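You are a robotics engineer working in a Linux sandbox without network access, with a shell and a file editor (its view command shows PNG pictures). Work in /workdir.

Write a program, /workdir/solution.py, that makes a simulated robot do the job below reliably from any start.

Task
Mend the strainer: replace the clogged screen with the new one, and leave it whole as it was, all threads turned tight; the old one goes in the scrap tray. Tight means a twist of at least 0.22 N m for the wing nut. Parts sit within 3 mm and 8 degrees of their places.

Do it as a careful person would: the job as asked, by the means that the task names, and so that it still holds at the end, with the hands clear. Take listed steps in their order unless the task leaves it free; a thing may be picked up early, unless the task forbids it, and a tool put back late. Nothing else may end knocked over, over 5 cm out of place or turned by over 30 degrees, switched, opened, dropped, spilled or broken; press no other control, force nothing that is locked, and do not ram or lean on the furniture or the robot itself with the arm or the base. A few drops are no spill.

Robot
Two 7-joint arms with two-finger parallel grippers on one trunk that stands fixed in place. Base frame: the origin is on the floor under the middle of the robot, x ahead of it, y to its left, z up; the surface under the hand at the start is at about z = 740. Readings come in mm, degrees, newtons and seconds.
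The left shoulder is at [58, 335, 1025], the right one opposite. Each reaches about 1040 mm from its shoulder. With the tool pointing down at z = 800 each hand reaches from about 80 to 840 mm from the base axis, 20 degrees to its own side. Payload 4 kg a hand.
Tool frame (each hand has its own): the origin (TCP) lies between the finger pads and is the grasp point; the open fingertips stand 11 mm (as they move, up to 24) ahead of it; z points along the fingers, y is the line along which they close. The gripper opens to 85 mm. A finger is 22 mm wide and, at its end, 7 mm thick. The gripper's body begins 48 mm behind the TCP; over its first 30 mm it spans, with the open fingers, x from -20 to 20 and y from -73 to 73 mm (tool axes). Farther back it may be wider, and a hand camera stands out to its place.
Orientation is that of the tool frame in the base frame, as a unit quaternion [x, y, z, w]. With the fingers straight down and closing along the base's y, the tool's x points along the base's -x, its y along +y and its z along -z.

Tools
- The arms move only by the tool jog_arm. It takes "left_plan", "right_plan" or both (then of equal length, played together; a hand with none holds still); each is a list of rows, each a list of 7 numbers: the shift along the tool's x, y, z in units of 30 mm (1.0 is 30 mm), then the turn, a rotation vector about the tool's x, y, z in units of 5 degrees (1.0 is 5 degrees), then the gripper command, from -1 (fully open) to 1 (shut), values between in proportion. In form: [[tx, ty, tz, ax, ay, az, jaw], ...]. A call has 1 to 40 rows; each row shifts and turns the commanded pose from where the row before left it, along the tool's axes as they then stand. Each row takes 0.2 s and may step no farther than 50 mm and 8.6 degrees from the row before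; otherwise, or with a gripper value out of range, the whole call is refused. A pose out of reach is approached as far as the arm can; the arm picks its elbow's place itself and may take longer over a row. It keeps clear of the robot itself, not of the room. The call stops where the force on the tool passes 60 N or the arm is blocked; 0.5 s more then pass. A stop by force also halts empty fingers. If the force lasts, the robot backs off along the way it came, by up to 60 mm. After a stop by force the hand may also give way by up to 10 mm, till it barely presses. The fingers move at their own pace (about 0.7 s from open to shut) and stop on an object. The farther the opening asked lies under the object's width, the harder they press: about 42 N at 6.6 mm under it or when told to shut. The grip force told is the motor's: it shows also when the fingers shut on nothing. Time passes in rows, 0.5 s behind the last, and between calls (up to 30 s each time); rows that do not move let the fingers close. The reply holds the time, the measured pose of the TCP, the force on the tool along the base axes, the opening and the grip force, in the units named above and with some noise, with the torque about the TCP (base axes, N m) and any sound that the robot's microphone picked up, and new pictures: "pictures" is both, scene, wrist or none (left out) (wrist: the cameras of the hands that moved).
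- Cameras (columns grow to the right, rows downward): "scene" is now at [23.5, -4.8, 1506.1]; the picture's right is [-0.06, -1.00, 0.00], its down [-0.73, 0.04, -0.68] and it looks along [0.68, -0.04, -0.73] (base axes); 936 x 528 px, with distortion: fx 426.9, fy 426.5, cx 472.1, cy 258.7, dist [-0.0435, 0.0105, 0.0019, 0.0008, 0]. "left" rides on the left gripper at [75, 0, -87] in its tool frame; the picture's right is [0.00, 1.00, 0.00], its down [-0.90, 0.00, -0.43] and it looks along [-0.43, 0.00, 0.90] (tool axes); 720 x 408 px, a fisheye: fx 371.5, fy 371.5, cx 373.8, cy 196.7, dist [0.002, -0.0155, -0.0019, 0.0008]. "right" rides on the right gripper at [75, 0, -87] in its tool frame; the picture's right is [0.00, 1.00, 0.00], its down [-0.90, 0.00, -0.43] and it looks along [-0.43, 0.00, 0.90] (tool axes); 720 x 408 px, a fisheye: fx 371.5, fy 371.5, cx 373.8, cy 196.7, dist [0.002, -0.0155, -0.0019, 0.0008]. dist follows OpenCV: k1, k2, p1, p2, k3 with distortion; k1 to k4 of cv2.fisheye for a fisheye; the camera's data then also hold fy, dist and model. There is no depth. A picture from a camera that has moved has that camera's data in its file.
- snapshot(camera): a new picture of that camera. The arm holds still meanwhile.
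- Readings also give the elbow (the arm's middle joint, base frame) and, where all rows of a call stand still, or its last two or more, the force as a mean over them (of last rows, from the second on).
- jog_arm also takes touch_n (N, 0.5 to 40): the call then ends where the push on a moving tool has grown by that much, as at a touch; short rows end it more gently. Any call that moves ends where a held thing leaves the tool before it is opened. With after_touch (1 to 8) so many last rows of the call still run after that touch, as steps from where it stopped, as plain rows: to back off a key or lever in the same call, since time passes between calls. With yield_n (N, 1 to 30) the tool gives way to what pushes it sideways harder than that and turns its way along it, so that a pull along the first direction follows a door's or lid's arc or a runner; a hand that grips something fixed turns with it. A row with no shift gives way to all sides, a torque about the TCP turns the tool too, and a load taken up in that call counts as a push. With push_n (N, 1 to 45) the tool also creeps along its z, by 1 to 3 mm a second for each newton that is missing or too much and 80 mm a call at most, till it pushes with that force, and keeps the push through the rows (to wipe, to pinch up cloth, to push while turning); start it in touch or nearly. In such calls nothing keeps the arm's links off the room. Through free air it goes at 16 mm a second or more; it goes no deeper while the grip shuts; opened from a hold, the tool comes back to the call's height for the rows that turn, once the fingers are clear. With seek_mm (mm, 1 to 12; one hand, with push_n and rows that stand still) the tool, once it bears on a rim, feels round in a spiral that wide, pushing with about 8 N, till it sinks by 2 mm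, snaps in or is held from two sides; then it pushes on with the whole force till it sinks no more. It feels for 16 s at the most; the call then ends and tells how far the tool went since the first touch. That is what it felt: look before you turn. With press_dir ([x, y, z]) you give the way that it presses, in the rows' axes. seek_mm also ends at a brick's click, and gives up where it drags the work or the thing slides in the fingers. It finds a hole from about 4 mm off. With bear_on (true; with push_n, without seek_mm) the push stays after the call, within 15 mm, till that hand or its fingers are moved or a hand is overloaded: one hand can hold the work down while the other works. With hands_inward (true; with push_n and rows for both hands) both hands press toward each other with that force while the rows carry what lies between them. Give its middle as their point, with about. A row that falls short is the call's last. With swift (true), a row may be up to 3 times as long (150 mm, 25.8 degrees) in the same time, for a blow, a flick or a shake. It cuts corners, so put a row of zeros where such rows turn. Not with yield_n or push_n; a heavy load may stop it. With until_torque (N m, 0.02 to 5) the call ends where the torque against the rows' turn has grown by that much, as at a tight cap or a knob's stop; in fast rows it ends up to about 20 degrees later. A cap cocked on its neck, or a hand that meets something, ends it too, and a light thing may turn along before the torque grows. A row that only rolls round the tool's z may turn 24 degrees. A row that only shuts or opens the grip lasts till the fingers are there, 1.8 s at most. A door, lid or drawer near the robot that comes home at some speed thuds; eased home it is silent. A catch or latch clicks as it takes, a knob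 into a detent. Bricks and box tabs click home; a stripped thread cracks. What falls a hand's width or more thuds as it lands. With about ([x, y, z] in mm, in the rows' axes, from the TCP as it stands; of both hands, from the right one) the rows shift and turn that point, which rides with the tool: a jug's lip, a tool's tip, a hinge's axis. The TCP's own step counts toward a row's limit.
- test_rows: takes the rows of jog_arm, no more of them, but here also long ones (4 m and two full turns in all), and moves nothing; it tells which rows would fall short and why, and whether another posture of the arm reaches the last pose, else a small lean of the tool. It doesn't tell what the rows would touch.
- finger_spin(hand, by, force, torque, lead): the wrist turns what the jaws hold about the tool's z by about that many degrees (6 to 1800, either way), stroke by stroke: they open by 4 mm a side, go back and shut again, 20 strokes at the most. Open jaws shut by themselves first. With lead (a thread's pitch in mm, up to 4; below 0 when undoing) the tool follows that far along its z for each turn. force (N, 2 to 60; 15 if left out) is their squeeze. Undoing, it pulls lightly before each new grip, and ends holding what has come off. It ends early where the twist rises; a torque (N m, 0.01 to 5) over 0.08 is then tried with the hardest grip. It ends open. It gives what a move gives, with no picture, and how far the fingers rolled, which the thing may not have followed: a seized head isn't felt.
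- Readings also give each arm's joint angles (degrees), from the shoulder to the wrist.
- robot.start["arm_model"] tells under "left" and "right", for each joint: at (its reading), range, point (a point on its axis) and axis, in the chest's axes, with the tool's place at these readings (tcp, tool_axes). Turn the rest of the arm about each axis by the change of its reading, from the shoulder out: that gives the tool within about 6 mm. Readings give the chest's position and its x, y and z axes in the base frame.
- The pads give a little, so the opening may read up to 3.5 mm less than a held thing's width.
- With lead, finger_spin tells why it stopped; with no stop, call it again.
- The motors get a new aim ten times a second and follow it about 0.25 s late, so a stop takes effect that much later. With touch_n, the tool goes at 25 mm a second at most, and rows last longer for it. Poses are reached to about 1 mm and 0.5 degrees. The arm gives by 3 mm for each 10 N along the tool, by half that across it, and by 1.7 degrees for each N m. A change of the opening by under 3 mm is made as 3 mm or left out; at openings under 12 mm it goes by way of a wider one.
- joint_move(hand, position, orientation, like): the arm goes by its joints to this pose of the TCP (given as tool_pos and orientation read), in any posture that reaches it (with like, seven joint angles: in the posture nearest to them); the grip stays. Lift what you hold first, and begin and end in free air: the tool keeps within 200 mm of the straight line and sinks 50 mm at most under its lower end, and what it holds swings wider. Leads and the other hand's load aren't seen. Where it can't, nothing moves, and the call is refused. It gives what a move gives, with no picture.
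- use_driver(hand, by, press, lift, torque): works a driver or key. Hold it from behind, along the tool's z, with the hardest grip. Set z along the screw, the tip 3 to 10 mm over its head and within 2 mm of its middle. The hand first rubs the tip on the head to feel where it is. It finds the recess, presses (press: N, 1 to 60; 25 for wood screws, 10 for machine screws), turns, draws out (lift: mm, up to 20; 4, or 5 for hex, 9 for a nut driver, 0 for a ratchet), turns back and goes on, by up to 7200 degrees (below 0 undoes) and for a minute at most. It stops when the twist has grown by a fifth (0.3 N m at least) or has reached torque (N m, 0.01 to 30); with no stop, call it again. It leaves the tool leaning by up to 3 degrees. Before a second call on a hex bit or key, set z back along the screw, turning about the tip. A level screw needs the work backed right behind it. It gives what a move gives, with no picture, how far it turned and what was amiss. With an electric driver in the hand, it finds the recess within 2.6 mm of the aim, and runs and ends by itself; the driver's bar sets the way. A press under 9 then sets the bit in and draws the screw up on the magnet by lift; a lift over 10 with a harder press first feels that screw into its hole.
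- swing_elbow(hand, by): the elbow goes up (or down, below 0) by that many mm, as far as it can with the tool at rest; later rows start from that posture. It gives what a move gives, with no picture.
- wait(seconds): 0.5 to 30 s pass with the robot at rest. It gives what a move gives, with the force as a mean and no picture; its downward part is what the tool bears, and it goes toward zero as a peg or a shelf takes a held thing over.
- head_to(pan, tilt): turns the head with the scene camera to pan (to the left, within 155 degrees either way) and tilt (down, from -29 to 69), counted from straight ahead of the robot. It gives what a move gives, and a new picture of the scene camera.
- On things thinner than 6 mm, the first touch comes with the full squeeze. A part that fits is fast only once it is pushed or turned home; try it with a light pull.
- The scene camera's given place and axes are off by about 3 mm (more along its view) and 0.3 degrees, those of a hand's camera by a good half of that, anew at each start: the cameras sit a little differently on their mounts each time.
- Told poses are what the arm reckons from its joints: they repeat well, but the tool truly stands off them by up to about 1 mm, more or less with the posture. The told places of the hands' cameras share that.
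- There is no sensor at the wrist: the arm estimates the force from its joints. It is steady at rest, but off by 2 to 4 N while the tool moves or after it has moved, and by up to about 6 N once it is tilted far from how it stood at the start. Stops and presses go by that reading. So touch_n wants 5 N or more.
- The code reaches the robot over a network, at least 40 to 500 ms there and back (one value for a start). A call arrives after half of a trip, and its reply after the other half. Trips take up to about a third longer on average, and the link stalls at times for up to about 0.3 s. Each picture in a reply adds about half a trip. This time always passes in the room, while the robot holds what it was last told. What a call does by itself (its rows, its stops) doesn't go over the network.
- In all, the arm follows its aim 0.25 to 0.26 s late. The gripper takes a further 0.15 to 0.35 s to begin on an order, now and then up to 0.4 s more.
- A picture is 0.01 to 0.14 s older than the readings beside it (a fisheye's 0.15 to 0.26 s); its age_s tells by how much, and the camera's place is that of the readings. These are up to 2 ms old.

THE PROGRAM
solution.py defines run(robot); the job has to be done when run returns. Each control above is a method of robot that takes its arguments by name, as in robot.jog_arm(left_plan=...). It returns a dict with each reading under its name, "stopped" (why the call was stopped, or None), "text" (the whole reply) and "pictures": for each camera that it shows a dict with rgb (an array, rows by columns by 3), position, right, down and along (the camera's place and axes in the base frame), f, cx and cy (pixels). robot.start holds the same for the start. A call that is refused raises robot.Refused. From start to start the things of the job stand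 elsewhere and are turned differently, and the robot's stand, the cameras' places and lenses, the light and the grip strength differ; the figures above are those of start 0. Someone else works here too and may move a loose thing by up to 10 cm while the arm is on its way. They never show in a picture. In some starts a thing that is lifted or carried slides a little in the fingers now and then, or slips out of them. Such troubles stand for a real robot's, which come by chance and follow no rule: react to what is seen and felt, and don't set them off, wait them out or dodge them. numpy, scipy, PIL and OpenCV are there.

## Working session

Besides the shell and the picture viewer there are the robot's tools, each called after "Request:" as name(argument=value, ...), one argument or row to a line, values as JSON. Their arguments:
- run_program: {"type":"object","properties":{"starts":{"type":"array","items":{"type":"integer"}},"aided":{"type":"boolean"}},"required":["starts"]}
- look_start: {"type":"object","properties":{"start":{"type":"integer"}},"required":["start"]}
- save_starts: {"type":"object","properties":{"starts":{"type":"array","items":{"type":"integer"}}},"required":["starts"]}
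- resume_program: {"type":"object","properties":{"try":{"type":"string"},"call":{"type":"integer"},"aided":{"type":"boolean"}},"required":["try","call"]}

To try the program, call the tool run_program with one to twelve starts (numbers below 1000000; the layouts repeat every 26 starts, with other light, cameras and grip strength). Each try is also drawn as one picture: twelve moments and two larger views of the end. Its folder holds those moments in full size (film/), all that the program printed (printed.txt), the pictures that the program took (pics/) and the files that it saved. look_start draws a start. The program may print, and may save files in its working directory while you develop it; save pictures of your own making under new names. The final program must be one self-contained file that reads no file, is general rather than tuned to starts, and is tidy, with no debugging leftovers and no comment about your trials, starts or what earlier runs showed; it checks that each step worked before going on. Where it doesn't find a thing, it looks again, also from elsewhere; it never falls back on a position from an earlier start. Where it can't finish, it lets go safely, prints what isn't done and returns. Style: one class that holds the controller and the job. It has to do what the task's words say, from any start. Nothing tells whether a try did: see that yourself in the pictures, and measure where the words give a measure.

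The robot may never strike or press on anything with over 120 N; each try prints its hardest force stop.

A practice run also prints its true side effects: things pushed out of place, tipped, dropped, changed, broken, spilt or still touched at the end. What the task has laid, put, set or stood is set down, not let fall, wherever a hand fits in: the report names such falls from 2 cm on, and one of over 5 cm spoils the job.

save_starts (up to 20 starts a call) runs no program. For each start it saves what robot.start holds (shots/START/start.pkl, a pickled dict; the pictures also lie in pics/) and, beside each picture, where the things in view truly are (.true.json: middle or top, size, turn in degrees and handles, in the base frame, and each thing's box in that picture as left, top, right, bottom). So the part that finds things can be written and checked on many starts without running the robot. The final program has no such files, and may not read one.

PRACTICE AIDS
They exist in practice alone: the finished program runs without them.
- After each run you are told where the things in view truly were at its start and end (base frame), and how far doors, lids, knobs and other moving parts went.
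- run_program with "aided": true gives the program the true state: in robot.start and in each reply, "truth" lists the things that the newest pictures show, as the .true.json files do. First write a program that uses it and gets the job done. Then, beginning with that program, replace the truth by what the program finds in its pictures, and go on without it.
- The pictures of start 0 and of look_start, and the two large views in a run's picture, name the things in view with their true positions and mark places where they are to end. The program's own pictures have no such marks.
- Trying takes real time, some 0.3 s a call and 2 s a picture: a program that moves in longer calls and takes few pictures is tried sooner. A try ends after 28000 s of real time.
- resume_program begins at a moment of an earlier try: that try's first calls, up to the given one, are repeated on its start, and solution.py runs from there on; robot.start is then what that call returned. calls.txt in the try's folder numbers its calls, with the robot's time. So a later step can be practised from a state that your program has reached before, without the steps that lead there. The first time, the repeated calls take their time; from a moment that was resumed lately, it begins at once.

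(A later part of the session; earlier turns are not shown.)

```bash
cd /workdir; cat dev/wrap.py; cat dev/dv.py; cat dev/t_s.py; cat dev/mont.py
```

```text
# ---- development wrapper (logging only) ----
import sys as _sys, pickle as _pickle, time as _time, traceback as _tb, os as _os
np.set_printoptions(precision=1, suppress=True, linewidth=220)
_TR = {'t': [], 'n': 0, 'time': 0}
_TN = {'nut': 'wing nut', 'ring': 'ring', 'new screen': 'new screen', 'old screen': 'clogged', 'housing': 'housing', 'tray': 'tray'}
def _truth(kind, foot):
    c = [t for t in _TR['t'] if (_TN[kind] in t['name'] or kind == 'ring' and 'gasket' in t['name']) and 'centre' in t]
    if not c: return ''
    t = min(c, key=lambda t: np.linalg.norm(np.array(t['centre'][:2]) - foot[:2]))
    return f"T={t['centre']} z{t.get('foot_top_z')} yaw {t['yaw']} tilt {t['tilt']}"
class _Robot:
    def __init__(s, r): s.r = r; s.start = r.start; s.Refused = r.Refused; s.calls = 0
    def __getattr__(s, n):
        f = getattr(s.r, n)
        def call(**k):
            r = f(**k); s.calls += 1
            if r.get('pictures'): _TR['t'] = r.get('truth', [])
            if 'time' in r: _TR['time'] = r['time']
            if n == 'jog_arm':
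                h = 'left' if 'left_plan' in k else 'right'; m = _TR['m']
                ax = Rotation.from_quat(r[h + '_orientation']).as_matrix(); p = as_pose(r[h + '_tool_pos'], ax, m.aim[h][3])
                ex = [l[:150] for l in r['text'].split('\n') if not l.startswith(('left_', 'right_', 'time', 'chest', 'head pan')) and 'joints allow' not in l and 'changed by as much' not in l]
                fr = _sys._getframe(2); who = fr.f_code.co_name + '<' + fr.f_back.f_code.co_name
                print(f"  #{s.calls} {r['time']} {who} {h[0]}{len(k[h + '_plan'])} {p} d={(p - m.aim[h])[:4]} F={r[h + '_wrist_force']} Tz={r[h + '_wrist_torque'][2]} w={r[h + '_grip_width']} g={r[h + '_gripper_force']} J={[int(v) for v in r[h + '_joint angles']]}", ex or '')
            return r
        return call
def _logged(f):
    def g(pic, kind, foot, axes, ways, fine=True):
        s = f(pic, kind, foot, axes, ways, fine); who = _sys._getframe(1).f_code.co_name
        if who not in ('scan', '<genexpr>'):
            print(f"FIT {who}<{_sys._getframe(2).f_code.co_name} pic{pic.get('n')} {kind} {s.score:.2f} foot={s.foot} d={s.foot - foot} hd={heading(s.axes[:, 0]):.1f} tilt={np.degrees(s.axes[:2, 2])} {_truth(kind, s.foot)}")
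            _TR['fits'].append((who, pic.get('n'), {k: pic[k] for k in ('position', 'right', 'down', 'along', 'f', 'fy', 'cx', 'cy', 'dist', 'model')}, kind, foot, axes, tuple(s), _TR['t']))
        return s
    return g
fit = _logged(fit)
def _scanlog(f):
    def g(pic, kind, *a):
        r = f(pic, kind, *a); print('SCAN pic', pic.get('n'), kind, *[f"{s.score:.2f}@{s.foot.round()}" for s in r[:4]]); return r
    return g
scan = _scanlog(scan)
class _Dev(StrainerMender):
    pass
def _hook(n):
    f = getattr(StrainerMender, n)
    def g(s, *a, **k):
        if n not in ('look', 'overview'): print(f"== {_TR['time']} {n}", *[x for x in a if isinstance(x, str)])
        try: r = f(s, *a, **k)
        except RuntimeError as e: print('!!', n, e); raise
        if n in ('look', 'overview'):
            _TR['n'] += 1; r['n'] = _TR['n']; _os.makedirs('mine', exist_ok=True); cv2.imwrite(f"mine/{r['n']}.jpg", r['rgb'][..., ::-1], [cv2.IMWRITE_JPEG_QUALITY, 97, cv2.IMWRITE_JPEG_SAMPLING_FACTOR, 0x111111])
        if n in ('choose_grip', 'free_spot'): print('   ->', r if n == 'choose_grip' else r.foot)
        if n == 'calibrate': print('   ->', s.mount[s.hand][0])
        if n in ('move', 'unscrew', 'tighten', 'prepare'):
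            _pickle.dump({k: ({a: tuple(b) if isinstance(b, Sighting) else b for a, b in v.items()} if isinstance(v, dict) else tuple(v) if isinstance(v, Sighting) else v) for k, v in vars(s).items() if k not in ('robot', 'state')}, open(f'state_{s.robot.calls}.pkl', 'wb'))
        return r
    setattr(_Dev, n, g)
for _n in 'look overview calibrate prepare search choose_grip free_spot pick put move unscrew tighten let_go stand_up'.split():
    if hasattr(StrainerMender, _n): _hook(_n)
def run(robot):
    out = _sys.stdout; _sys.stdout = open('log.txt', 'w', buffering=1); _TR['fits'] = []
    m = _TR['m'] = _Dev(_Robot(robot))
    try: (globals().get('_test') or _Dev.mend)(m)
    except Exception: _tb.print_exc(file=_sys.stdout)
    _pickle.dump(_TR['fits'], open('fits.pkl', 'wb')); _sys.stdout = out
    L = open('log.txt').read().split('\n')
    print('\n'.join([l[:160] for l in L if l.startswith(('Stopped', '!!', 'Traceback')) or 'Error' in l][:8]))
import sys,json,glob,os,pickle,time
sys.path.insert(0,'/workdir/dev')
import numpy as np, cv2
np.set_printoptions(precision=2,suppress=True,linewidth=200)
def load(f):
    p=json.load(open(f[:-4]+'.json')); p['rgb']=cv2.imread(f)[...,::-1].copy(); p['file']=f
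    p.setdefault('model','pinhole'); return p
CAMAX=np.array([[0,1,0],[-0.903,0,-0.4297],[-0.4297,0,0.903]])
def toolpose(p):
    A=np.array([p['right'],p['down'],p['along']]); R=A.T@CAMAX
    return np.array(p['position'])-R@np.array([75,0,-87.]),R
def intool(p):
    q=dict(p); q['position']=np.array([75,0,-87.]); q['right'],q['down'],q['along']=CAMAX; return q
def draw(p,pix,pad=25,sc=4,cols=None,g=0.7,size=None):
    pix=pix.reshape(-1,2); lo=np.floor(pix.min(0)-pad).astype(int); hi=np.ceil(pix.max(0)+pad).astype(int)
    if size: sc=size/max(hi-lo)
    M=np.array([[sc,0,-lo[0]*sc],[0,sc,-lo[1]*sc]],float)
    im=cv2.warpAffine((255*(p['rgb'][...,::-1]/255.)**g).astype(np.uint8),M,tuple(int(v) for v in (hi-lo)*sc),flags=cv2.INTER_CUBIC)
    for i,q in enumerate(pix): cv2.circle(im,tuple(int(round(v*16)) for v in (q-lo)*sc),12,(0,255,0) if cols is None else cols[i],-1,cv2.LINE_AA,4)
    return im
def mont(ims,cols,out,labels=None):
    h=max(i.shape[0] for i in ims); w=max(i.shape[1] for i in ims)
    W=np.zeros((h*((len(ims)+cols-1)//cols),w*cols,3),np.uint8)
    for k,i in enumerate(ims):
        i=i.copy()
        if labels: cv2.putText(i,str(labels[k]),(3,12),0,0.4,(0,255,255),1)
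        W[(k//cols)*h:(k//cols)*h+i.shape[0],(k%cols)*w:(k%cols)*w+i.shape[1]]=i
    cv2.imwrite(out,W)
CAL={2:{'right':[-2.29,-1.4,4.27],'left':[-0.34,0.47,0.51]}}
def loadc(f,s=2):
    p=load(f); t,R=toolpose(p); p['tool']=(t,R)
    p['position']=np.array(p['position'])+R@np.array(CAL[s]['left' if 'left' in f else 'right']); return p
def show(p,kind,s,size=260,pad=12):
    import vis
    sh=vis.SHAPES[kind]; S=np.concatenate([vis.silhouette(p,sh.solids,s.foot,s.axes)]+[r[0] for r in sh.rims])
    return draw(p,vis.project(p,S.mean(1)@s.axes.T+s.foot),pad=pad,size=size)
from dv import *; from vis import *
for d in sorted(glob.glob('runs/016_start*')):
    O=pickle.load(open(d+'/out.pkl','rb'))
    for tag,c,p,last,tr in O:
        if tag!=sys.argv[1]: continue
        print(d[9:],c)
        for kind,name,rests in(('screen','new screen',upright(740)),('nut','wing nut',upright(902,30)),('tray','scrap tray',upright(740,20))):
            t0=time.time(); F=scan(p,kind,rests,(600,50),420)
            T=[np.array(t.get('centre',t.get('top'))[:2]) for t in tr if t['name']==name]
            print('  ',kind,len(T),f'{time.time()-t0:.1f}s',*[(lambda e:f'*{f.score:.2f}({e:.0f})' if e<24 else f'{f.score:.2f}')(min([np.linalg.norm(f.foot[:2]-t) for t in T]+[999])) for f in F[:6]])
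import sys, cv2, numpy as np
# usage: mont.py out cols scale [r] [crop=x0,y0,x1,y1] files...
out=sys.argv[1]; cols=int(sys.argv[2]); sc=float(sys.argv[3]); a=sys.argv[4:]
rot=False; crop=None; gam=1
while a and (a[0]=='r' or a[0].startswith(('crop=','g='))):
    if a[0]=='r': rot=True
    elif a[0].startswith('g='): gam=float(a[0][2:])
    else: crop=[int(v) for v in a[0][5:].split(',')]
    a=a[1:]
ims=[]
for f in a:
    im=cv2.imread(f)
    if crop: im=im[crop[1]:crop[3],crop[0]:crop[2]]
    if rot: im=im[::-1,::-1]
    if gam!=1: im=(255*(im/255.)**gam).astype(np.uint8)
    im=cv2.resize(im,None,fx=sc,fy=sc,interpolation=cv2.INTER_CUBIC if sc>1 else cv2.INTER_AREA)
    cv2.putText(im,'/'.join(f.split('/')[-3::2])[-28:],(4,14),0,0.45,(0,255,0),1)
    ims.append(im)
h=max(i.shape[0] for i in ims); w=max(i.shape[1] for i in ims)
W=np.zeros((h*((len(ims)+cols-1)//cols),w*cols,3),np.uint8)
for k,i in enumerate(ims): W[(k//cols)*h:(k//cols)*h+i.shape[0],(k%cols)*w:(k%cols)*w+i.shape[1]]=i
cv2.imwrite(out,W)
```

```bash
cd /workdir; sed -n 312,384p dev/job.py
```

```text
                    if pic["model"] != "fisheye":
                        self.scene_bias = np.r_[(self.base.foot - (left.foot + right.foot) / 2)[:2], 0]
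                    return
        raise RuntimeError("the strainer was not found")

    def note_strainer(self, left, right):
        foot = np.r_[(left.foot + right.foot)[:2] / 2, TABLE]
        self.base = Sighting(foot, turn(heading(left.foot - right.foot) * UP), 1.0)
        self.seats = {name: self.base._replace(foot=foot + SEAT_HEIGHT[name] * UP)
                      for name in ("housing", "ring", "old screen", "new screen")}
        self.seats.update({"left nut": left, "right nut": right})
        self.parts.update({name: seat for name, seat in self.seats.items() if name != "new screen"})

    def measure_nut(self, name):
        """Looks at a seated nut from well above it, then from just above it."""
        for above, reach, spin in ((75, 26, 24), (38, 5, 12)):
            hand = max(SIDES, key=lambda h: self.reach_left(h, np.r_[self.parts[name].foot, 0, 0, 0]))
            self.nut_hands[name] = hand
            self.use(hand)
            self.jog(self.rows_gripping(GRIPS["nut"].open))
            pose = grip_pose("nut", self.parts[name].foot + above * UP, WING_YAW[hand], (0, 0))
            self.travel(self.leaned(pose, pose[2] + 10))
            if not self.sight(self.look(), name, reach, spin):
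                return False
        return True

    def leaned(self, pose, height):
        """An upright pose, leaned just enough for the arm to reach that height over it."""
        outward = turn(-pose[3] * UP)[:2, :2] @ (pose[:2] - self.robot.start["arm_model"][self.hand]["point"][0][:2])
        for lean in np.arange(0, 25, 0.2):
            tilt = lean * outward / np.linalg.norm(outward)
            if self.reach_left(self.hand, np.r_[pose[:2], height, pose[3], tilt]) > 5:
                break
        return np.r_[pose[:4], tilt]

    def search(self, name):
        """Finds a loose part anew, wherever it is on the table."""
        kind = kind_of(name)
        last = self.parts.pop(name, self.base)
        rests = upright(TABLE, {"nut": 30, "housing": 15, "tray": 20}.get(kind, 180))
        for pic in self.views(last.foot):
            for seen in scan(pic, kind, rests, (580, self.base.foot[1]), 450):
                taken = any(np.linalg.norm((seen.foot - part.foot)[:2]) < 30 for part in self.parts.values())
                if seen.score > 0.5 and not taken:
                    self.parts[name] = seen
                    return
        raise RuntimeError(f"the {name} was not found")

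    # Picking and placing

    def free_spot(self, name):
        """A bare place on the near side of the table where a part can wait."""
        taken = (self.height_map(0, [name]) > TABLE).astype(np.uint8)
        room = CELL * cv2.distanceTransform(1 - taken, cv2.DIST_L2, 5)
        source = self.parts[name]
        spots = block(np.arange(390, 540, 10), self.base.foot[1] + np.arange(-260, 261, 10), [TABLE])
        column, row = cells(spots).T
        cost = 5 * np.maximum(0, SHAPES[kind_of(name)].radius + 85 - room[row, column]) + np.linalg.norm(spots - source.foot, axis=1)
        return Sighting(spots[np.argmin(cost)], turn(heading(source.axes[:, 0]) * UP), 1.0)

    def grip_options(self, name, hand, tilt, place, maps):
        """Yaws at which the hand could hold a part at a place, with what each costs."""
        kind = kind_of(name)
        low, high = YAW_RANGE[hand]
        period = 180 if kind in ("nut", "housing") else 15
        first = heading(place.axes[:, 0]) + (WING_LAG if kind == "nut" else 0)
        yaws = np.arange(nearest(first, low + period / 2 - 10, period), high + 10, period)
        poses = np.array([grip_pose(kind, place.foot, yaw, tilt) for yaw in yaws])
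        spare = self.reach_left(hand, np.array([self.hover(kind, pose) for pose in poses]))
        points = hand_points(GRIPS[kind].open)
        tight, roomy = (lowest(heights, points, poses) > poses[:, 2] + 1 for heights in maps)
        return yaws, 1000 * tight + 60 * roomy + 1000 * (spare < 5) + np.maximum(0, 30 - spare)
```

```bash
cd /workdir; ls runs/017_start18; wc runs/017_start18/log.txt; grep -n '^==' runs/017_start18/log.txt | head -60; sed -n 1,60p runs/017_start18/log.txt | cut -c1-230
```

```text
calls.txt
film
film.png
fits.pkl
log.txt
mine
pics
printed.txt
solution.py
state_207.pkl
state_334.pkl
state_365.pkl
state_397.pkl
state_83.pkl
  526 13358 79431 runs/017_start18/log.txt
1:== 0 prepare
2:== 0 calibrate
10:== 10.0 calibrate
81:== 107.4 search tray
87:== 115.3 search new screen
93:== 121.8 unscrew left nut
203:== 350.3 free_spot left nut
205:== 350.3 put
221:== 377.3 unscrew right nut
334:== 600.6 free_spot right nut
336:== 600.6 put
352:== 628.3 move housing
353:== 628.3 free_spot housing
355:== 628.3 pick housing
356:== 628.3 choose_grip housing
374:== 659.7 put
390:== 685.6 move ring
391:== 685.6 free_spot ring
393:== 685.6 pick ring
394:== 685.6 choose_grip ring
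414:== 709.1 put
429:== 731.6 move old screen
430:== 731.6 pick old screen
431:== 731.6 choose_grip old screen
445:== 747.7 let_go
447:== 748.9 pick old screen
448:== 748.9 choose_grip old screen
465:== 764.6 let_go
467:== 765.9 pick old screen
468:== 765.9 choose_grip old screen
484:== 781.6 let_go
486:== 782.8 pick old screen
487:== 782.8 choose_grip old screen
501:== 796.5 let_go
503:== 797.7 pick old screen
504:== 797.7 choose_grip old screen
517:== 809.5 let_go
521:== 810.7 let_go
== 0 prepare
== 0 calibrate
  #1 1.4 calibrate<g r1 [ 415.8 -196.  1165.     0.    -0.     0. ] d=[0.  0.2 0.  0. ] F=[-0.1, 0.1, 0.0] Tz=0.0 w=85.1 g=0.0 J=[-6, 11, -34, 73, 6, 96, 152] 
  #2 3.3 travel<calibrate r6 [ 400.2 -300.   999.9    0.1  -15.1    0.2] d=[ 0.2  0.  -0.1  0.1] F=[-0.7, 1.3, 0.4] Tz=0.15 w=85.1 g=0.1 J=[-17, 21, -29, 94, 7, 82, 166] 
  #3 4.4 settle<travel r2 [ 399.8 -300.1  999.8    0.2  -15.1    0.1] d=[-0.2 -0.1 -0.2  0.2] F=[-0.9, 1.0, 0.7] Tz=0.09 w=85.1 g=0.1 J=[-17, 21, -29, 94, 7, 82, 166] 
   -> [ 74.5   0.8 -86.4]
  #5 7.8 travel<park r6 [ 298.8 -429.2 1081.4   -0.2    0.5   -0.3] d=[-1.2  0.8  1.4 -0.2] F=[0.3, 0.5, 0.6] Tz=0.06 w=85.1 g=0.1 J=[-109, 24, -115, 105, 22, 86, 169] 
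  #6 8.9 settle<travel r2 [ 299.9 -429.6 1079.9   -0.3   -0.2   -0.3] d=[-0.1  0.4 -0.1 -0.3] F=[-0.3, 0.1, 1.8] Tz=0.02 w=85.1 g=0.0 J=[-106, 25, -114, 105, 23, 86, 168] 
  #7 10.0 settle<travel r2 [ 300.1 -429.7 1079.9    0.3   -0.1    0.2] d=[ 0.1  0.3 -0.1  0.3] F=[1.7, 0.0, 1.4] Tz=0.03 w=85.1 g=0.0 J=[-105, 27, -114, 105, 24, 87, 167] 
== 10.0 calibrate
  #8 10.9 calibrate<g l1 [ 447.   105.9 1125.7   -0.1   -0.     0. ] d=[0. 0. 0. 0.] F=[1.0, 0.3, -1.5] Tz=0.02 w=85.1 g=0.1 J=[15, 20, -22, 68, 7, 92, 143] 
  #9 13.0 travel<calibrate l7 [ 399.6  300.3 1000.3   -0.1  -15.1   -0. ] d=[-0.4  0.3  0.3 -0.1] F=[0.1, -0.1, -0.8] Tz=0.12 w=85.1 g=0.0 J=[-9, 19, -18, 94, 3, 81, 170] 
  #10 14.1 settle<travel l2 [400.8 299.5 999.1   0.2 -15.1   0. ] d=[ 0.8 -0.5 -0.9  0.2] F=[1.0, -0.4, -1.4] Tz=0.05 w=85.1 g=0.1 J=[-9, 19, -18, 94, 3, 81, 170] 
  #11 15.2 settle<travel l2 [ 399.6  299.6 1000.3   -0.2  -14.9    0.1] d=[-0.4 -0.4  0.3 -0.2] F=[1.9, -0.3, -1.7] Tz=-0.06 w=85.1 g=0.0 J=[-9, 19, -18, 94, 3, 81, 170] 
  #12 16.4 settle<travel l2 [ 400.   300.9 1000.3    0.3  -15.1    0. ] d=[0.  0.9 0.3 0.3] F=[2.3, -0.1, -1.6] Tz=-0.09 w=85.1 g=0.1 J=[-9, 19, -18, 94, 3, 81, 170] 
   -> [ 76.2  -0.6 -86.5]
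  #14 19.9 travel<park l6 [ 299.2  430.5 1079.8   -0.2    0.3    0. ] d=[-0.8  0.5 -0.2 -0.2] F=[0.9, -1.1, 0.1] Tz=-0.05 w=85.1 g=0.0 J=[-110, 24, -114, 105, 22, 85, 171] 
  #15 21.0 settle<travel l2 [ 301.3  429.8 1079.8   -0.2   -0.2    0.1] d=[ 1.3 -0.2 -0.2 -0.2] F=[0.6, -2.2, -0.1] Tz=-0.09 w=85.1 g=0.0 J=[-107, 24, -113, 104, 22, 86, 170] 
  #16 22.1 settle<travel l2 [ 299.4  429.9 1079.7    0.3   -0.3   -0.3] d=[-0.6 -0.1 -0.3  0.3] F=[0.3, -1.0, 0.0] Tz=0.06 w=85.1 g=0.0 J=[-107, 25, -114, 105, 23, 86, 169] 
  #17 23.2 settle<travel l2 [ 300.4  429.7 1079.4   -0.2    0.3    0. ] d=[ 0.4 -0.3 -0.6 -0.2] F=[0.8, -1.0, -1.9] Tz=-0.08 w=85.1 g=0.1 J=[-105, 27, -115, 105, 24, 87, 166] 
  #19 25.8 travel<park l2 [ 300.4  430.4 1080.8    0.3   -0.1   -0.1] d=[0.4 0.4 0.8 0.3] F=[0.5, -1.2, -0.1] Tz=0.02 w=85.1 g=0.0 J=[-103, 28, -115, 104, 25, 88, 164] 
  #20 26.9 settle<travel l2 [ 299.   430.3 1079.7   -0.2   -0.1   -0.1] d=[-1.   0.3 -0.3 -0.2] F=[2.6, -1.5, -2.3] Tz=0.05 w=85.1 g=0.0 J=[-102, 29, -115, 105, 26, 89, 163] 
  #21 28.0 settle<travel l2 [ 300.2  429.4 1079.8   -0.2    0.3    0.5] d=[ 0.2 -0.6 -0.2 -0.2] F=[0.6, -0.1, -1.0] Tz=0.04 w=85.1 g=0.1 J=[-101, 31, -116, 105, 28, 89, 161] 
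  #22 29.1 settle<travel l2 [ 300.   430.2 1080.1    0.3   -0.1   -0.1] d=[0.  0.2 0.1 0.3] F=[1.0, -2.0, -0.7] Tz=0.16 w=85.1 g=0.1 J=[-99, 32, -116, 105, 28, 90, 159] 
SCAN pic 3 nut 0.67@[ 542. -297.  902.] 0.65@[685.   1. 902.] 0.63@[ 543. -213.  902.] 0.61@[ 686. -125.  902.]
FIT find_strainer<prepare pic3 housing 0.06 foot=[682.2 -59.6 792. ] d=[-3.   2.7  0. ] hd=90.3 tilt=[0. 0.] T=[680.0, -60.0, 847.0] z[792.0, 902.0] yaw -90.0 tilt 0
FIT find_strainer<prepare pic3 housing 0.26 foot=[ 594.8 -252.2  792. ] d=[8.4 1.5 0. ] hd=137.2 tilt=[0. 0.] T=[680.0, -60.0, 847.0] z[792.0, 902.0] yaw -90.0 tilt 0
FIT find_strainer<prepare pic3 housing 0.26 foot=[ 597.9 -257.8  792. ] d=[ 8.4 -8.4  0. ] hd=132.2 tilt=[0. 0.] T=[680.0, -60.0, 847.0] z[792.0, 902.0] yaw -90.0 tilt 0
  #24 32.5 travel<park l2 [ 300.1  430.1 1080.1   -0.2   -0.1   -0.1] d=[ 0.1  0.1  0.1 -0.2] F=[-0.3, -0.5, -0.8] Tz=0.0 w=85.1 g=0.0 J=[-98, 33, -116, 105, 29, 91, 158] 
  #25 33.6 settle<travel l2 [ 300.   430.1 1080.1    0.3   -0.1   -0.1] d=[0.  0.1 0.1 0.3] F=[-0.2, -1.7, -1.2] Tz=0.0 w=85.1 g=0.1 J=[-98, 33, -116, 105, 29, 91, 157] 
  #26 35.1 measure_nut<<genexpr> r1 [ 300.2 -430.3 1079.8    0.3   -0.1    0.2] d=[ 0.2 -0.3 -0.2  0.3] F=[0.3, -0.3, 0.6] Tz=0.07 w=54.4 g=0.1 J=[-105, 27, -114, 105, 24, 87, 167] 
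  #27 42.8 travel<measure_nut r35 [ 630.4 -294.3 1003.3 -270.2   -0.     0.2] d=[ 0.4 -0.3 -0.1 -0.2] F=[0.2, -0.5, 0.9] Tz=0.07 w=54.4 g=0.0 J=[-2, 39, -12, 59, 7, 82, -98] 
  #28 43.9 settle<travel r2 [ 629.3 -293.5 1003.8 -269.7   -0.     0. ] d=[-0.7  0.5  0.4  0.3] F=[-0.8, -1.4, 0.4] Tz=0.04 w=54.4 g=0.0 J=[-2, 38, -12, 59, 7, 82, -98] 
  #29 45.0 settle<travel r2 [ 630.6 -294.6 1002.7 -270.2   -0.     0. ] d=[ 0.6 -0.6 -0.7 -0.2] F=[-1.3, -1.7, -0.9] Tz=0.18 w=54.4 g=0.1 J=[-2, 39, -12, 59, 7, 82, -98] 
  #30 46.1 settle<travel r2 [ 629.4 -293.4 1004.1 -270.2   -0.     0. ] d=[-0.6  0.6  0.7 -0.2] F=[-0.1, -1.1, -1.1] Tz=0.08 w=54.4 g=0.0 J=[-2, 38, -12, 59, 7, 82, -98] 
FIT sight<measure_nut pic4 nut 0.22 foot=[ 648.6 -323.7  902. ] d=[ 18.6 -29.7   0. ] hd=64.8 tilt=[0. 0.] T=[680.0, -122.0, 914.0] z[902.0, 926.0] yaw -90.0 tilt 0
  #32 49.6 travel<park r11 [ 300.6 -431.2 1079.1 -269.7    0.1   -0.2] d=[ 0.6 -1.2 -0.9  0.3] F=[-0.6, -0.4, -0.5] Tz=0.15 w=54.4 g=0.1 J=[-28, -6, -4, 106, 0, 79, -65] 
  #33 50.7 settle<travel r2 [ 300.3 -430.3 1079.  -270.2   -0.     0.2] d=[ 0.3 -0.3 -1.  -0.2] F=[-1.2, 0.0, 0.5] Tz=0.11 w=54.4 g=0.1 J=[-28, -6, -4, 106, 0, 80, -66] 
  #34 51.8 settle<travel r2 [ 300.2 -430.2 1080.1 -270.2   -0.     0.2] d=[ 0.2 -0.2  0.1 -0.2] F=[-0.8, -1.1, 1.0] Tz=0.01 w=54.4 g=0.1 J=[-28, -6, -4, 106, 0, 80, -66] 
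  #35 55.3 travel<views l13 [ 519.3   48.7 1038.8   -0.2    0.2    0.2] d=[-0.7 -1.3 -1.2 -0.2] F=[0.7, -1.5, -0.3] Tz=0.15 w=85.1 g=0.1 J=[5, 43, -59, 62, 36, 91, 124] 
  #36 56.4 settle<travel l2 [ 520.1   50.3 1040.5   -0.2    0.2    0.2] d=[ 0.1  0.3  0.5 -0.2] F=[0.8, -0.9, -0.3] Tz=0.17 w=85.1 g=0.0 J=[5, 43, -59, 61, 36, 92, 124] 
  #37 57.5 settle<travel l2 [ 520.2   50.4 1040.3    0.3   -0.2   -0.3] d=[0.2 0.4 0.3 0.3] F=[0.8, -1.9, -1.4] Tz=-0.05 w=85.1 g=0.0 J=[5, 43, -59, 61, 36, 92, 124] 
  #38 58.6 settle<travel l2 [ 519.6   49.6 1039.7   -0.2   -0.2    0.2] d=[-0.4 -0.4 -0.3 -0.2] F=[0.4, -1.3, 1.2] Tz=-0.01 w=85.1 g=0.1 J=[5, 43, -59, 61, 36, 92, 125] 
SCAN pic 5 nut 0.68@[680.   1. 902.] 0.47@[ 587. -130.  902.] 0.42@[ 576. -177.  902.] 0.41@[ 637. -143.  902.]
  #40 62.5 travel<views l6 [ 589.8  220.1 1040.4    0.1   10.1   -0. ] d=[-0.2  0.1  0.4  0.1] F=[-0.6, 0.0, -2.0] Tz=0.03 w=85.1 g=0.0 J=[-19, 38, -63, 74, 40, 79, 139] 
  #41 63.6 settle<travel l2 [ 590.   220.1 1039.4    0.1   10.1   -0. ] d=[ 0.   0.1 -0.6  0.1] F=[0.5, -1.7, -0.2] Tz=0.07 w=85.1 g=0.1 J=[-19, 38, -63, 74, 40, 79, 139] 
  #42 64.7 settle<travel l2 [ 590.   220.6 1040.3    0.1   10.1   -0. ] d=[0.  0.6 0.3 0.1] F=[0.6, -2.4, -2.0] Tz=0.08 w=85.1 g=0.1 J=[-19, 38, -63, 74, 40, 79, 139] 
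  #43 65.8 settle<travel l2 [ 589.7  219.2 1039.6    0.1   10.1   -0. ] d=[-0.3 -0.8 -0.4  0.1] F=[0.7, -1.9, -1.5] Tz=0.07 w=85.1 g=0.2 J=[-19, 38, -63, 74, 40, 79, 139] 
SCAN pic 6 nut 0.69@[679.   1. 902.] 0.62@[ 681. -125.  902.] 0.56@[ 670. -130.  902.] 0.54@[606. -53. 902.]
FIT find_strainer<prepare pic6 housing 0.12 foot=[677.7 -60.5 792. ] d=[-2.6  1.7  0. ] hd=90.9 tilt=[0. 0.] T=[680.0, -60.0, 847.0] z[792.0, 902.0] yaw -90.0 tilt 0
FIT find_strainer<prepare pic6 housing 0.11 foot=[670.8 -60.4 792. ] d=[-2.8 -1.4  0. ] hd=84.5 tilt=[0. 0.] T=[680.0, -60.0, 847.0] z[792.0, 902.0] yaw -90.0 tilt 0
  #45 71.0 travel<park l11 [ 300.4  431.2 1081.1   -0.5   -0.     0. ] d=[ 0.4  1.2  1.1 -0.5] F=[1.1, -1.2, 0.3] Tz=0.13 w=85.1 g=0.1 J=[-96, 35, -117, 104, 30, 93, 156] 
  #46 72.1 settle<travel l2 [ 300.7  429.9 1080.     0.    -0.1    0.1] d=[ 0.7 -0.1  0.   0. ] F=[0.7, -1.6, -0.5] Tz=0.06 w=85.1 g=0.0 J=[-96, 35, -117, 105, 30, 92, 155] 
  #47 73.2 settle<travel l2 [ 299.9  430.1 1080.1    0.    -0.1    0.1] d=[-0.1  0.1  0.1  0. ] F=[1.1, -1.9, -0.3] Tz=0.01 w=85.1 g=0.0 J=[-96, 35, -117, 105, 30, 92, 155] 
  #48 74.1 measure_nut<<genexpr> r1 [ 299.8 -429.6 1080.5 -270.2   -0.     0.2] d=[-0.2  0.4  0.5 -0.2] F=[-0.2, -0.6, 1.4] Tz=0.0 w=54.4 g=0.1 J=[-28, -6, -4, 106, 0, 80, -66] 
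  #49 77.9 travel<measure_nut r14 [ 680.9 -124.2 1005.3 -269.8   -0.    -0.2] d=[-0.4  0.9  1.9  0.2] F=[1.1, 0.3, 1.6] Tz=0.07 w=54.4 g=0.1 J=[15, 55, -14, 26, 12, 98, -111] 
  #50 79.0 settle<travel r2 [ 680.8 -125.3 1002.6 -269.8   -0.    -0.2] d=[-0.5 -0.2 -0.8  0.2] F=[-0.8, -1.7, 1.6] Tz=0.01 w=54.4 g=0.1 J=[14, 55, -14, 27, 12, 97, -111] 
  #51 80.1 settle<travel r2 [ 680.8 -125.1 1003.7 -270.3    0.    -0.2] d=[-0.5  0.   0.3 -0.3] F=[-0.7, -1.3, 0.1] Tz=-0.01 w=54.4 g=0.0 J=[15, 55, -14, 27, 12, 98, -112] 
  #52 81.2 settle<travel r2 [ 681.8 -125.4 1003.6 -269.8    0.     0.3] d=[ 0.5 -0.3  0.2  0.2] F=[-2.2, 0.1, 1.3] Tz=0.3 w=54.4 g=0.0 J=[15, 56, -14, 25, 12, 99, -111] 
FIT sight<measure_nut pic7 nut 0.71 foot=[ 680.1 -122.6  902. ] d=[-1.3  2.5  0. ] hd=90.1 tilt=[0. 0.] T=[680.0, -122.0, 914.0] z[902.0, 926.0] yaw -90.0 tilt 0
```

View /workdir/start0/pics/000_scene.png

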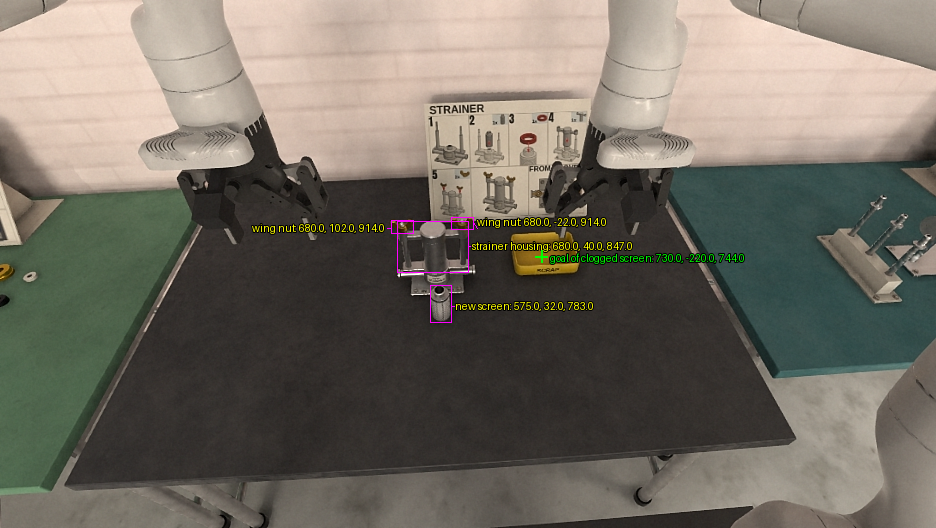

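```bash
cd /workdir; sed -n '61,135p' runs/017_start18/log.txt | sed 's/ J=\[[^]]*\]//; s/  */ /g' | cut -c1-200
```

```text
 #54 82.7 measure_nut<<genexpr> r1 [ 681.8 -125.4 1003.7 -269.8 0. 0.3] d=[ 0.5 -0.3 0.3 0.2] F=[-2.2, 0.0, 1.3] Tz=0.28 w=54.4 g=0.2 
 #55 84.0 travel<measure_nut r2 [ 679.9 -121.9 965.8 -269.8 -0.1 -0.1] d=[-0.2 0.7 -0.6 0.2] F=[-1.0, -0.8, 2.4] Tz=0.14 w=54.4 g=0.0 
 #56 85.1 settle<travel r2 [ 680.1 -123.1 966.2 -270.3 0. -0.2] d=[ 0. -0.5 -0.2 -0.3] F=[-0.9, -2.2, 1.9] Tz=0.08 w=54.4 g=0.0 
 #57 86.2 settle<travel r2 [ 680.2 -122.2 966.4 -269.8 -0.1 0.4] d=[0.1 0.4 0. 0.2] F=[-0.3, -1.1, 1.1] Tz=0.02 w=54.4 g=0.0 
 #58 87.3 settle<travel r2 [ 680.1 -123.3 966.8 -269.8 -0.1 -0.1] d=[ 0. -0.7 0.4 0.2] F=[-1.1, 1.2, 2.1] Tz=0.03 w=54.4 g=0.0 
FIT sight<measure_nut pic8 nut 0.68 foot=[ 680. -122.4 902. ] d=[-0.1 0.2 0. ] hd=90.2 tilt=[0. 0.] T=[680.0, -122.0, 914.0] z[902.0, 926.0] yaw -90.0 tilt 0
 #60 91.3 travel<park r14 [ 298.4 -428.9 1077.7 -270.2 0.2 -0.2] d=[-1.6 1.1 -2.3 -0.2] F=[-0.2, -0.4, 1.6] Tz=0.11 w=54.4 g=0.1 
 #61 92.4 settle<travel r2 [ 300.5 -430.4 1080.5 -270.2 0.2 -0.1] d=[ 0.5 -0.4 0.5 -0.2] F=[-1.0, -0.8, -0.1] Tz=-0.01 w=54.4 g=0.1 
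 #62 93.5 settle<travel r2 [ 300.4 -429.1 1079.9 -269.9 -0.2 0.1] d=[ 0.4 0.9 -0.1 0.1] F=[-1.8, -0.8, 1.5] Tz=0.12 w=54.4 g=0.1 
 #63 94.6 settle<travel r2 [ 299.1 -430.3 1080. -269.9 -0.2 0.1] d=[-0.9 -0.3 0. 0.1] F=[-0.5, 0.0, 1.7] Tz=0.03 w=54.4 g=0.0 
 #64 96.2 measure_nut<<genexpr> l1 [ 299.9 430.4 1079.6 0.1 -0.1 -0.5] d=[-0.1 0.4 -0.4 0.1] F=[0.6, -0.4, -0.1] Tz=-0.04 w=54.4 g=0.0 
 #65 100.3 travel<measure_nut l16 [ 679.6 1.5 1003.1 90. -2.8 -5.6] d=[ 0.2 0.8 -0.3 0. ] F=[0.4, -2.3, -0.2] Tz=0.04 w=54.4 g=0.1 
 #66 101.3 settle<travel l2 [ 679.6 0.7 1002.1 90. -2.8 -5.6] d=[ 0.2 -0. -1.3 0. ] F=[0.5, -1.0, -0.2] Tz=0.01 w=54.4 g=0.0 
 #67 102.5 settle<travel l2 [ 679.8 0.7 1004.1 90. -2.9 -5.7] d=[ 0.4 -0. 0.7 0. ] F=[0.7, -0.6, -1.2] Tz=-0.11 w=54.4 g=0.0 
 #68 103.6 settle<travel l2 [ 679.5 1.1 1003.1 90. -2.8 -5.6] d=[ 0.1 0.4 -0.3 0. ] F=[-0.2, -1.7, 0.4] Tz=-0.01 w=54.4 g=0.1 
FIT sight<measure_nut pic9 nut 0.68 foot=[680.1 1.7 902. ] d=[0.6 1. 0. ] hd=90.1 tilt=[0. 0.] T=[680.0, 2.0, 914.0] z[902.0, 926.0] yaw -90.0 tilt 0
 #70 105.0 measure_nut<<genexpr> l1 [ 679.4 0.8 1003.3 90. -2.8 -5.6] d=[-0. 0.1 -0.1 0. ] F=[-0.1, -1.6, 0.4] Tz=-0.01 w=54.4 g=0.1 
 #71 106.3 travel<measure_nut l2 [679.8 1.7 966.1 89.9 -2.1 -3.6] d=[-0.3 0. -0.3 -0.1] F=[0.1, -0.3, -0.9] Tz=0.07 w=54.4 g=0.1 
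 #72 107.4 settle<travel l2 [679.9 1.7 966.5 89.9 -2.1 -3.6] d=[-0.2 0. 0.1 -0.1] F=[-0.2, -0.3, -0.5] Tz=0.08 w=54.4 g=0.1 
FIT sight<measure_nut pic10 nut 0.70 foot=[679.9 1.1 902. ] d=[-0.2 -0.6 0. ] hd=90.3 tilt=[0. 0.] T=[680.0, 2.0, 914.0] z[902.0, 926.0] yaw -90.0 tilt 0
== 107.4 search tray
 #74 112.0 travel<park l16 [ 298.8 427.8 1083.4 90.3 0.4 0.2] d=[-1.2 -2.2 3.4 0.3] F=[1.2, -0.9, -1.2] Tz=0.07 w=54.4 g=0.1 
 #75 113.1 settle<travel l2 [ 300.6 430.2 1080. 90. -0.2 0.1] d=[0.6 0.2 0. 0. ] F=[0.4, -2.8, -1.0] Tz=0.15 w=54.4 g=0.0 
 #76 114.2 settle<travel l2 [ 300.6 430.1 1080.1 90. -0.1 0.1] d=[0.6 0.1 0.1 0. ] F=[0.7, -2.8, -0.8] Tz=0.14 w=54.4 g=0.0 
 #77 115.3 settle<travel l2 [ 299.5 430. 1080.2 90. -0.1 0.1] d=[-0.5 0. 0.2 0. ] F=[1.6, -2.5, -1.6] Tz=0.1 w=54.4 g=0.2 
SCAN pic 11 tray 0.84@[ 734. -326. 740.] 0.46@[ 716. -310. 740.] 0.45@[ 754. -312. 740.] 0.45@[ 754. -346. 740.]
== 115.3 search new screen
 #79 118.5 travel<park l2 [ 299.5 429.1 1080. 90. 0.4 -0.4] d=[-0.5 -0.9 0. 0. ] F=[1.7, -1.7, -1.1] Tz=0.08 w=54.4 g=0.1 
 #80 119.6 settle<travel l2 [ 300.4 430.3 1079.9 90. -0.2 0.1] d=[ 0.4 0.3 -0.1 0. ] F=[0.2, -1.7, -0.9] Tz=0.04 w=54.4 g=0.1 
 #81 120.7 settle<travel l2 [ 299.4 430.2 1079.8 90. -0.1 0.1] d=[-0.6 0.2 -0.2 0. ] F=[0.7, -2.7, -1.4] Tz=0.07 w=54.4 g=0.0 
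 #82 121.8 settle<travel l2 [ 300.6 430.3 1079.7 90. -0.2 0.1] d=[ 0.6 0.3 -0.3 0. ] F=[0.8, -1.2, -0.2] Tz=0.14 w=54.4 g=0.1 
SCAN pic 12 new screen 0.69@[603. -8. 740.] 0.47@[971. -43. 740.] 0.47@[939. -41. 740.] 0.46@[1002. -171. 740.]
== 121.8 unscrew left nut
 #84 124.9 unscrew<g l1 [ 300.5 430.3 1079.8 90. -0.1 0.1] d=[ 0.5 0.3 -0.2 0. ] F=[0.7, -1.3, -0.4] Tz=0.14 w=54.4 g=0.0 
 #85 129.1 travel<unscrew l16 [678.4 0.7 958.8 104.8 -1.4 -2.1] d=[-0.7 -0.9 -1.6 -0.2] F=[0.4, -0.8, -0.8] Tz=0.14 w=54.4 g=0.2 
 #86 130.2 settle<travel l2 [679.5 2.1 961.5 105.4 -2.1 -2. ] d=[0.4 0.5 1.1 0.4] F=[0.1, -1.5, -1.1] Tz=0.2 w=54.4 g=0.1 
 #87 131.3 settle<travel l2 [679.7 1.2 960.1 104.8 -2.1 -2. ] d=[ 0.6 -0.4 -0.3 -0.2] F=[1.8, 0.7, -0.8] Tz=0.15 w=54.4 g=0.2 
 #88 132.5 settle<travel l2 [678.5 2.2 960.1 104.8 -2.1 -2. ] d=[-0.6 0.6 -0.3 -0.2] F=[2.3, -1.8, -1.0] Tz=0.14 w=54.4 g=0.1 
 #89 134.8 settle<unscrew l8 [678.9 1.5 929.1 105.4 -2. -2.4] d=[-0.2 -0.1 0.7 0.4] F=[0.7, -0.6, -1.0] Tz=0.16 w=54.4 g=0.0 
 #90 135.9 settle<unscrew l2 [678.9 1.2 928. 104.7 -1.9 -2. ] d=[-0.2 -0.4 -0.4 -0.3] F=[1.0, -0.5, -0.5] Tz=0.16 w=54.4 g=0.0 
 #91 137.0 settle<unscrew l2 [679.8 1.4 928.1 105.4 -1.9 -2. ] d=[ 0.7 -0.2 -0.3 0.4] F=[3.2, -2.1, -1.0] Tz=0.11 w=54.4 g=0.1 
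FIT sight<unscrew pic13 nut 0.64 foot=[679.8 0.9 902. ] d=[-0.1 -0.3 0. ] hd=90.8 tilt=[0. 0.] T=[680.0, 2.0, 914.0] z[902.0, 926.0] yaw -90.0 tilt 0
 #93 138.4 settle<unscrew l2 [678.9 1.4 928.6 105.4 -1.9 -2. ] d=[-0.1 0.1 0.2 -0.4] F=[4.1, -1.6, -0.3] Tz=0.03 w=54.4 g=0.0 
 #94 143.3 unscrew<g l10 [679.3 2.1 928.7 284.8 1.6 2. ] d=[ 0.3 0.8 0.3 -0.2] F=[3.0, 1.6, -1.1] Tz=0.1 w=18.4 g=21.4 
 #95 144.4 unscrew<g l2 [679.4 2.1 928.8 284.7 1.6 1.9] d=[ 0.4 0.8 -3.6 -0.3] F=[4.0, -0.2, -9.0] Tz=0.1 w=18.4 g=21.3 
 #96 149.6 unscrew<g l12 [679.1 1.8 929. 104.8 -1.9 -1.8] d=[ 0.1 0.5 0.6 -0.2] F=[1.8, -2.0, -2.2] Tz=-0.03 w=53.6 g=0.0 
FIT sight<unscrew pic14 nut 0.64 foot=[680.2 0.9 902.6] d=[0.4 0. 0. ] hd=89.9 tilt=[0. 0.] T=[680.0, 2.0, 915.0] z[903.0, 927.0] yaw 89.0 tilt 0
 #98 151.1 settle<unscrew l2 [679.2 1.2 928.6 105. -1.5 -2.4] d=[-0.2 -0.1 -0.4 0. ] F=[0.9, -1.0, -0.7] Tz=0.11 w=53.6 g=0.0 
 #99 152.2 settle<unscrew l2 [679. 1.3 929.1 105. -2. -1.8] d=[-0.4 -0. 0.1 0. ] F=[1.0, -0.3, -0.3] Tz=0.06 w=53.6 g=0.1 
 #100 157.1 unscrew<g l11 [679. 2.2 929.5 285.4 1.9 1.9] d=[-0.4 0.9 0.5 0.4] F=[0.1, 1.6, 1.2] Tz=0.04 w=18.4 g=21.5 
 #101 158.2 unscrew<g l2 [679. 2.2 929.5 285.2 1.8 1.8] d=[-0.4 0.9 -3.5 0.2] F=[0.9, 0.9, -5.2] Tz=0.12 w=18.4 g=21.7 
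 #102 163.3 unscrew<g l12 [679.3 1.3 928.9 104.8 -2.2 -1.8] d=[-0.1 -0. -0.1 -0.2] F=[1.4, -0.5, 0.5] Tz=0.14 w=53.6 g=0.0 
FIT sight<unscrew pic15 nut 0.63 foot=[679.9 0.7 903.2] d=[-0.3 -0.2 0. ] hd=90.4 tilt=[0. 0.] T=[680.0, 2.0, 916.0] z[904.0, 928.0] yaw -90.0 tilt 0
 #104 164.8 settle<unscrew l2 [679.3 1.2 929.2 105.4 -1.7 -2. ] d=[ 0.2 0.1 -0.4 0. ] F=[0.7, -1.9, -0.4] Tz=0.15 w=53.6 g=0.2 
 #105 165.9 settle<unscrew l2 [678.3 1.5 929.6 105.4 -2.1 -1.9] d=[-0.8 0.4 -0. 0. ] F=[1.6, -1.7, -2.3] Tz=0.03 w=53.6 g=0.1 
 #106 167.0 settle<unscrew l2 [679.2 0.9 930.2 105.4 -1.8 -2.5] d=[ 0.1 -0.2 0.6 0. ] F=[0.1, -2.0, -1.8] Tz=0.07 w=53.6 g=0.0 
 #107 171.7 unscrew<g l10 [679.1 2.6 930.7 285.4 1.6 2.2] d=[0. 1.5 1.1 0.4] F=[-1.5, 3.1, 0.5] Tz=0.08 w=18.4 g=22.0 
 #108 172.8 unscrew<g l2 [679.1 2.6 930.7 285.4 1.5 2.2] d=[ 0. 1.5 -2.9 0.4] F=[-0.2, 2.6, -3.0] Tz=0.07 w=18.4 g=21.8 
 #109 177.9 unscrew<g l12 [679.9 1.5 930.4 105. -1.9 -2.3] d=[0.8 0.4 0.8 0. ] F=[1.5, 0.1, -1.1] Tz=0.07 w=53.6 g=0.0 
FIT sight<unscrew pic16 nut 0.63 foot=[679.9 1. 903.9] d=[-0. 0.3 0. ] hd=90.8 tilt=[0. 0.] T=[680.0, 2.0, 916.0] z[904.0, 928.0] yaw 90.0 tilt 0
 #111 179.4 settle<unscrew l2 [678.5 1. 929.7 106.1 -1.9 -2.2] d=[-0.5 -0.5 -0.5 0.3] F=[0.0, -1.5, 0.4] Tz=-0.02 w=53.6 g=0.0 
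 #112 180.5 settle<unscrew l2 [679.4 1.5 930.6 105.6 -1.9 -2. ] d=[ 0.4 0. 0.4 -0.2] F=[0.6, -2.5, -0.7] Tz=-0.05 w=54.1 g=0.0 
 #113 181.7 settle<unscrew l2 [678.5 1.2 930.9 105.6 -1.9 -2. ] d=[-0.5 -0.3 0.7 -0.2] F=[-0.3, -1.8, 0.0] Tz=-0.08 w=53.6 g=0.1 
 #114 186.6 unscrew<g l10 [679.2 2.3 930.8 285.4 1.7 2. ] d=[0.2 0.8 0.6 0.4] F=[2.4, 1.0, -0.4] Tz=0.09 w=18.4 g=22.2 
 #115 187.7 unscrew<g l2 [679.2 2.3 930.8 285.4 1.6 1.9] d=[ 0.2 0.8 -3.4 0.4] F=[3.3, 0.7, -4.0] Tz=0.09 w=18.4 g=22.2 
 #116 192.8 unscrew<g l12 [678.6 1.2 930.1 105. -2. -1.8] d=[-0.4 -0.3 -0.1 0. ] F=[0.7, -0.8, 0.2] Tz=0.0 w=53.6 g=0.1 
FIT sight<unscrew pic17 nut 0.65 foot=[679.8 1.1 904.5] d=[-0.1 0. 0. ] hd=90.3 tilt=[0. 0.] T=[680.0, 2.0, 917.0] z[905.0, 929.0] yaw -90.0 tilt 0
 #118 194.2 settle<unscrew l2 [678.8 2. 931.5 105.1 -2. -1.8] d=[-0.2 0.5 0.6 -0.2] F=[-0.2, -0.6, 0.2] Tz=-0.09 w=53.6 g=0.1 
 #119 195.4 settle<unscrew l2 [679.8 1. 930.2 105.1 -2. -2.3] d=[ 0.8 -0.5 -0.7 -0.2] F=[1.1, -0.5, 0.4] Tz=-0.05 w=53.6 g=0.1 
 #120 196.5 settle<unscrew l2 [678.5 1.9 931.5 105.6 -2. -2.3] d=[-0.5 0.4 0.6 0.3] F=[1.3, -2.0, -0.2] Tz=0.0 w=53.6 g=0.1 
 #121 201.4 unscrew<g l10 [679.2 1.4 931.7 285.6 1.9 2.3] d=[ 0.2 -0.1 0.8 0.6] F=[4.1, -2.5, 0.0] Tz=-0.04 w=18.4 g=21.5 
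 #122 202.5 unscrew<g l2 [679.2 1.3 931.7 285.7 1.7 2.3] d=[ 0.2 -0.2 -3.2 0.7] F=[4.6, -3.1, -4.5] Tz=-0.02 w=18.4 g=20.8 
 #123 207.4 unscrew<g l12 [678.2 1.6 930.8 105.4 -1.7 -2.1] d=[-0.8 0.1 -0.1 0.4] F=[1.9, -0.5, -0.3] Tz=0.16 w=53.6 g=0.2 
FIT sight<unscrew pic18 nut 0.64 foot=[679.9 0.7 905.1] d=[ 0.1 -0.3 0. ] hd=90.3 tilt=[0. 0.] T=[680.0, 2.0, 918.0] z[906.0, 930.0] yaw 90.0 tilt 0
 #125 208.8 settle<unscrew l2 [679.2 0.7 931.4 105.5 -1.7 -2. ] d=[ 0.1 -0.5 -0.1 0.2] F=[0.2, -1.5, -0.6] Tz=0.16 w=53.6 g=0.0 
```

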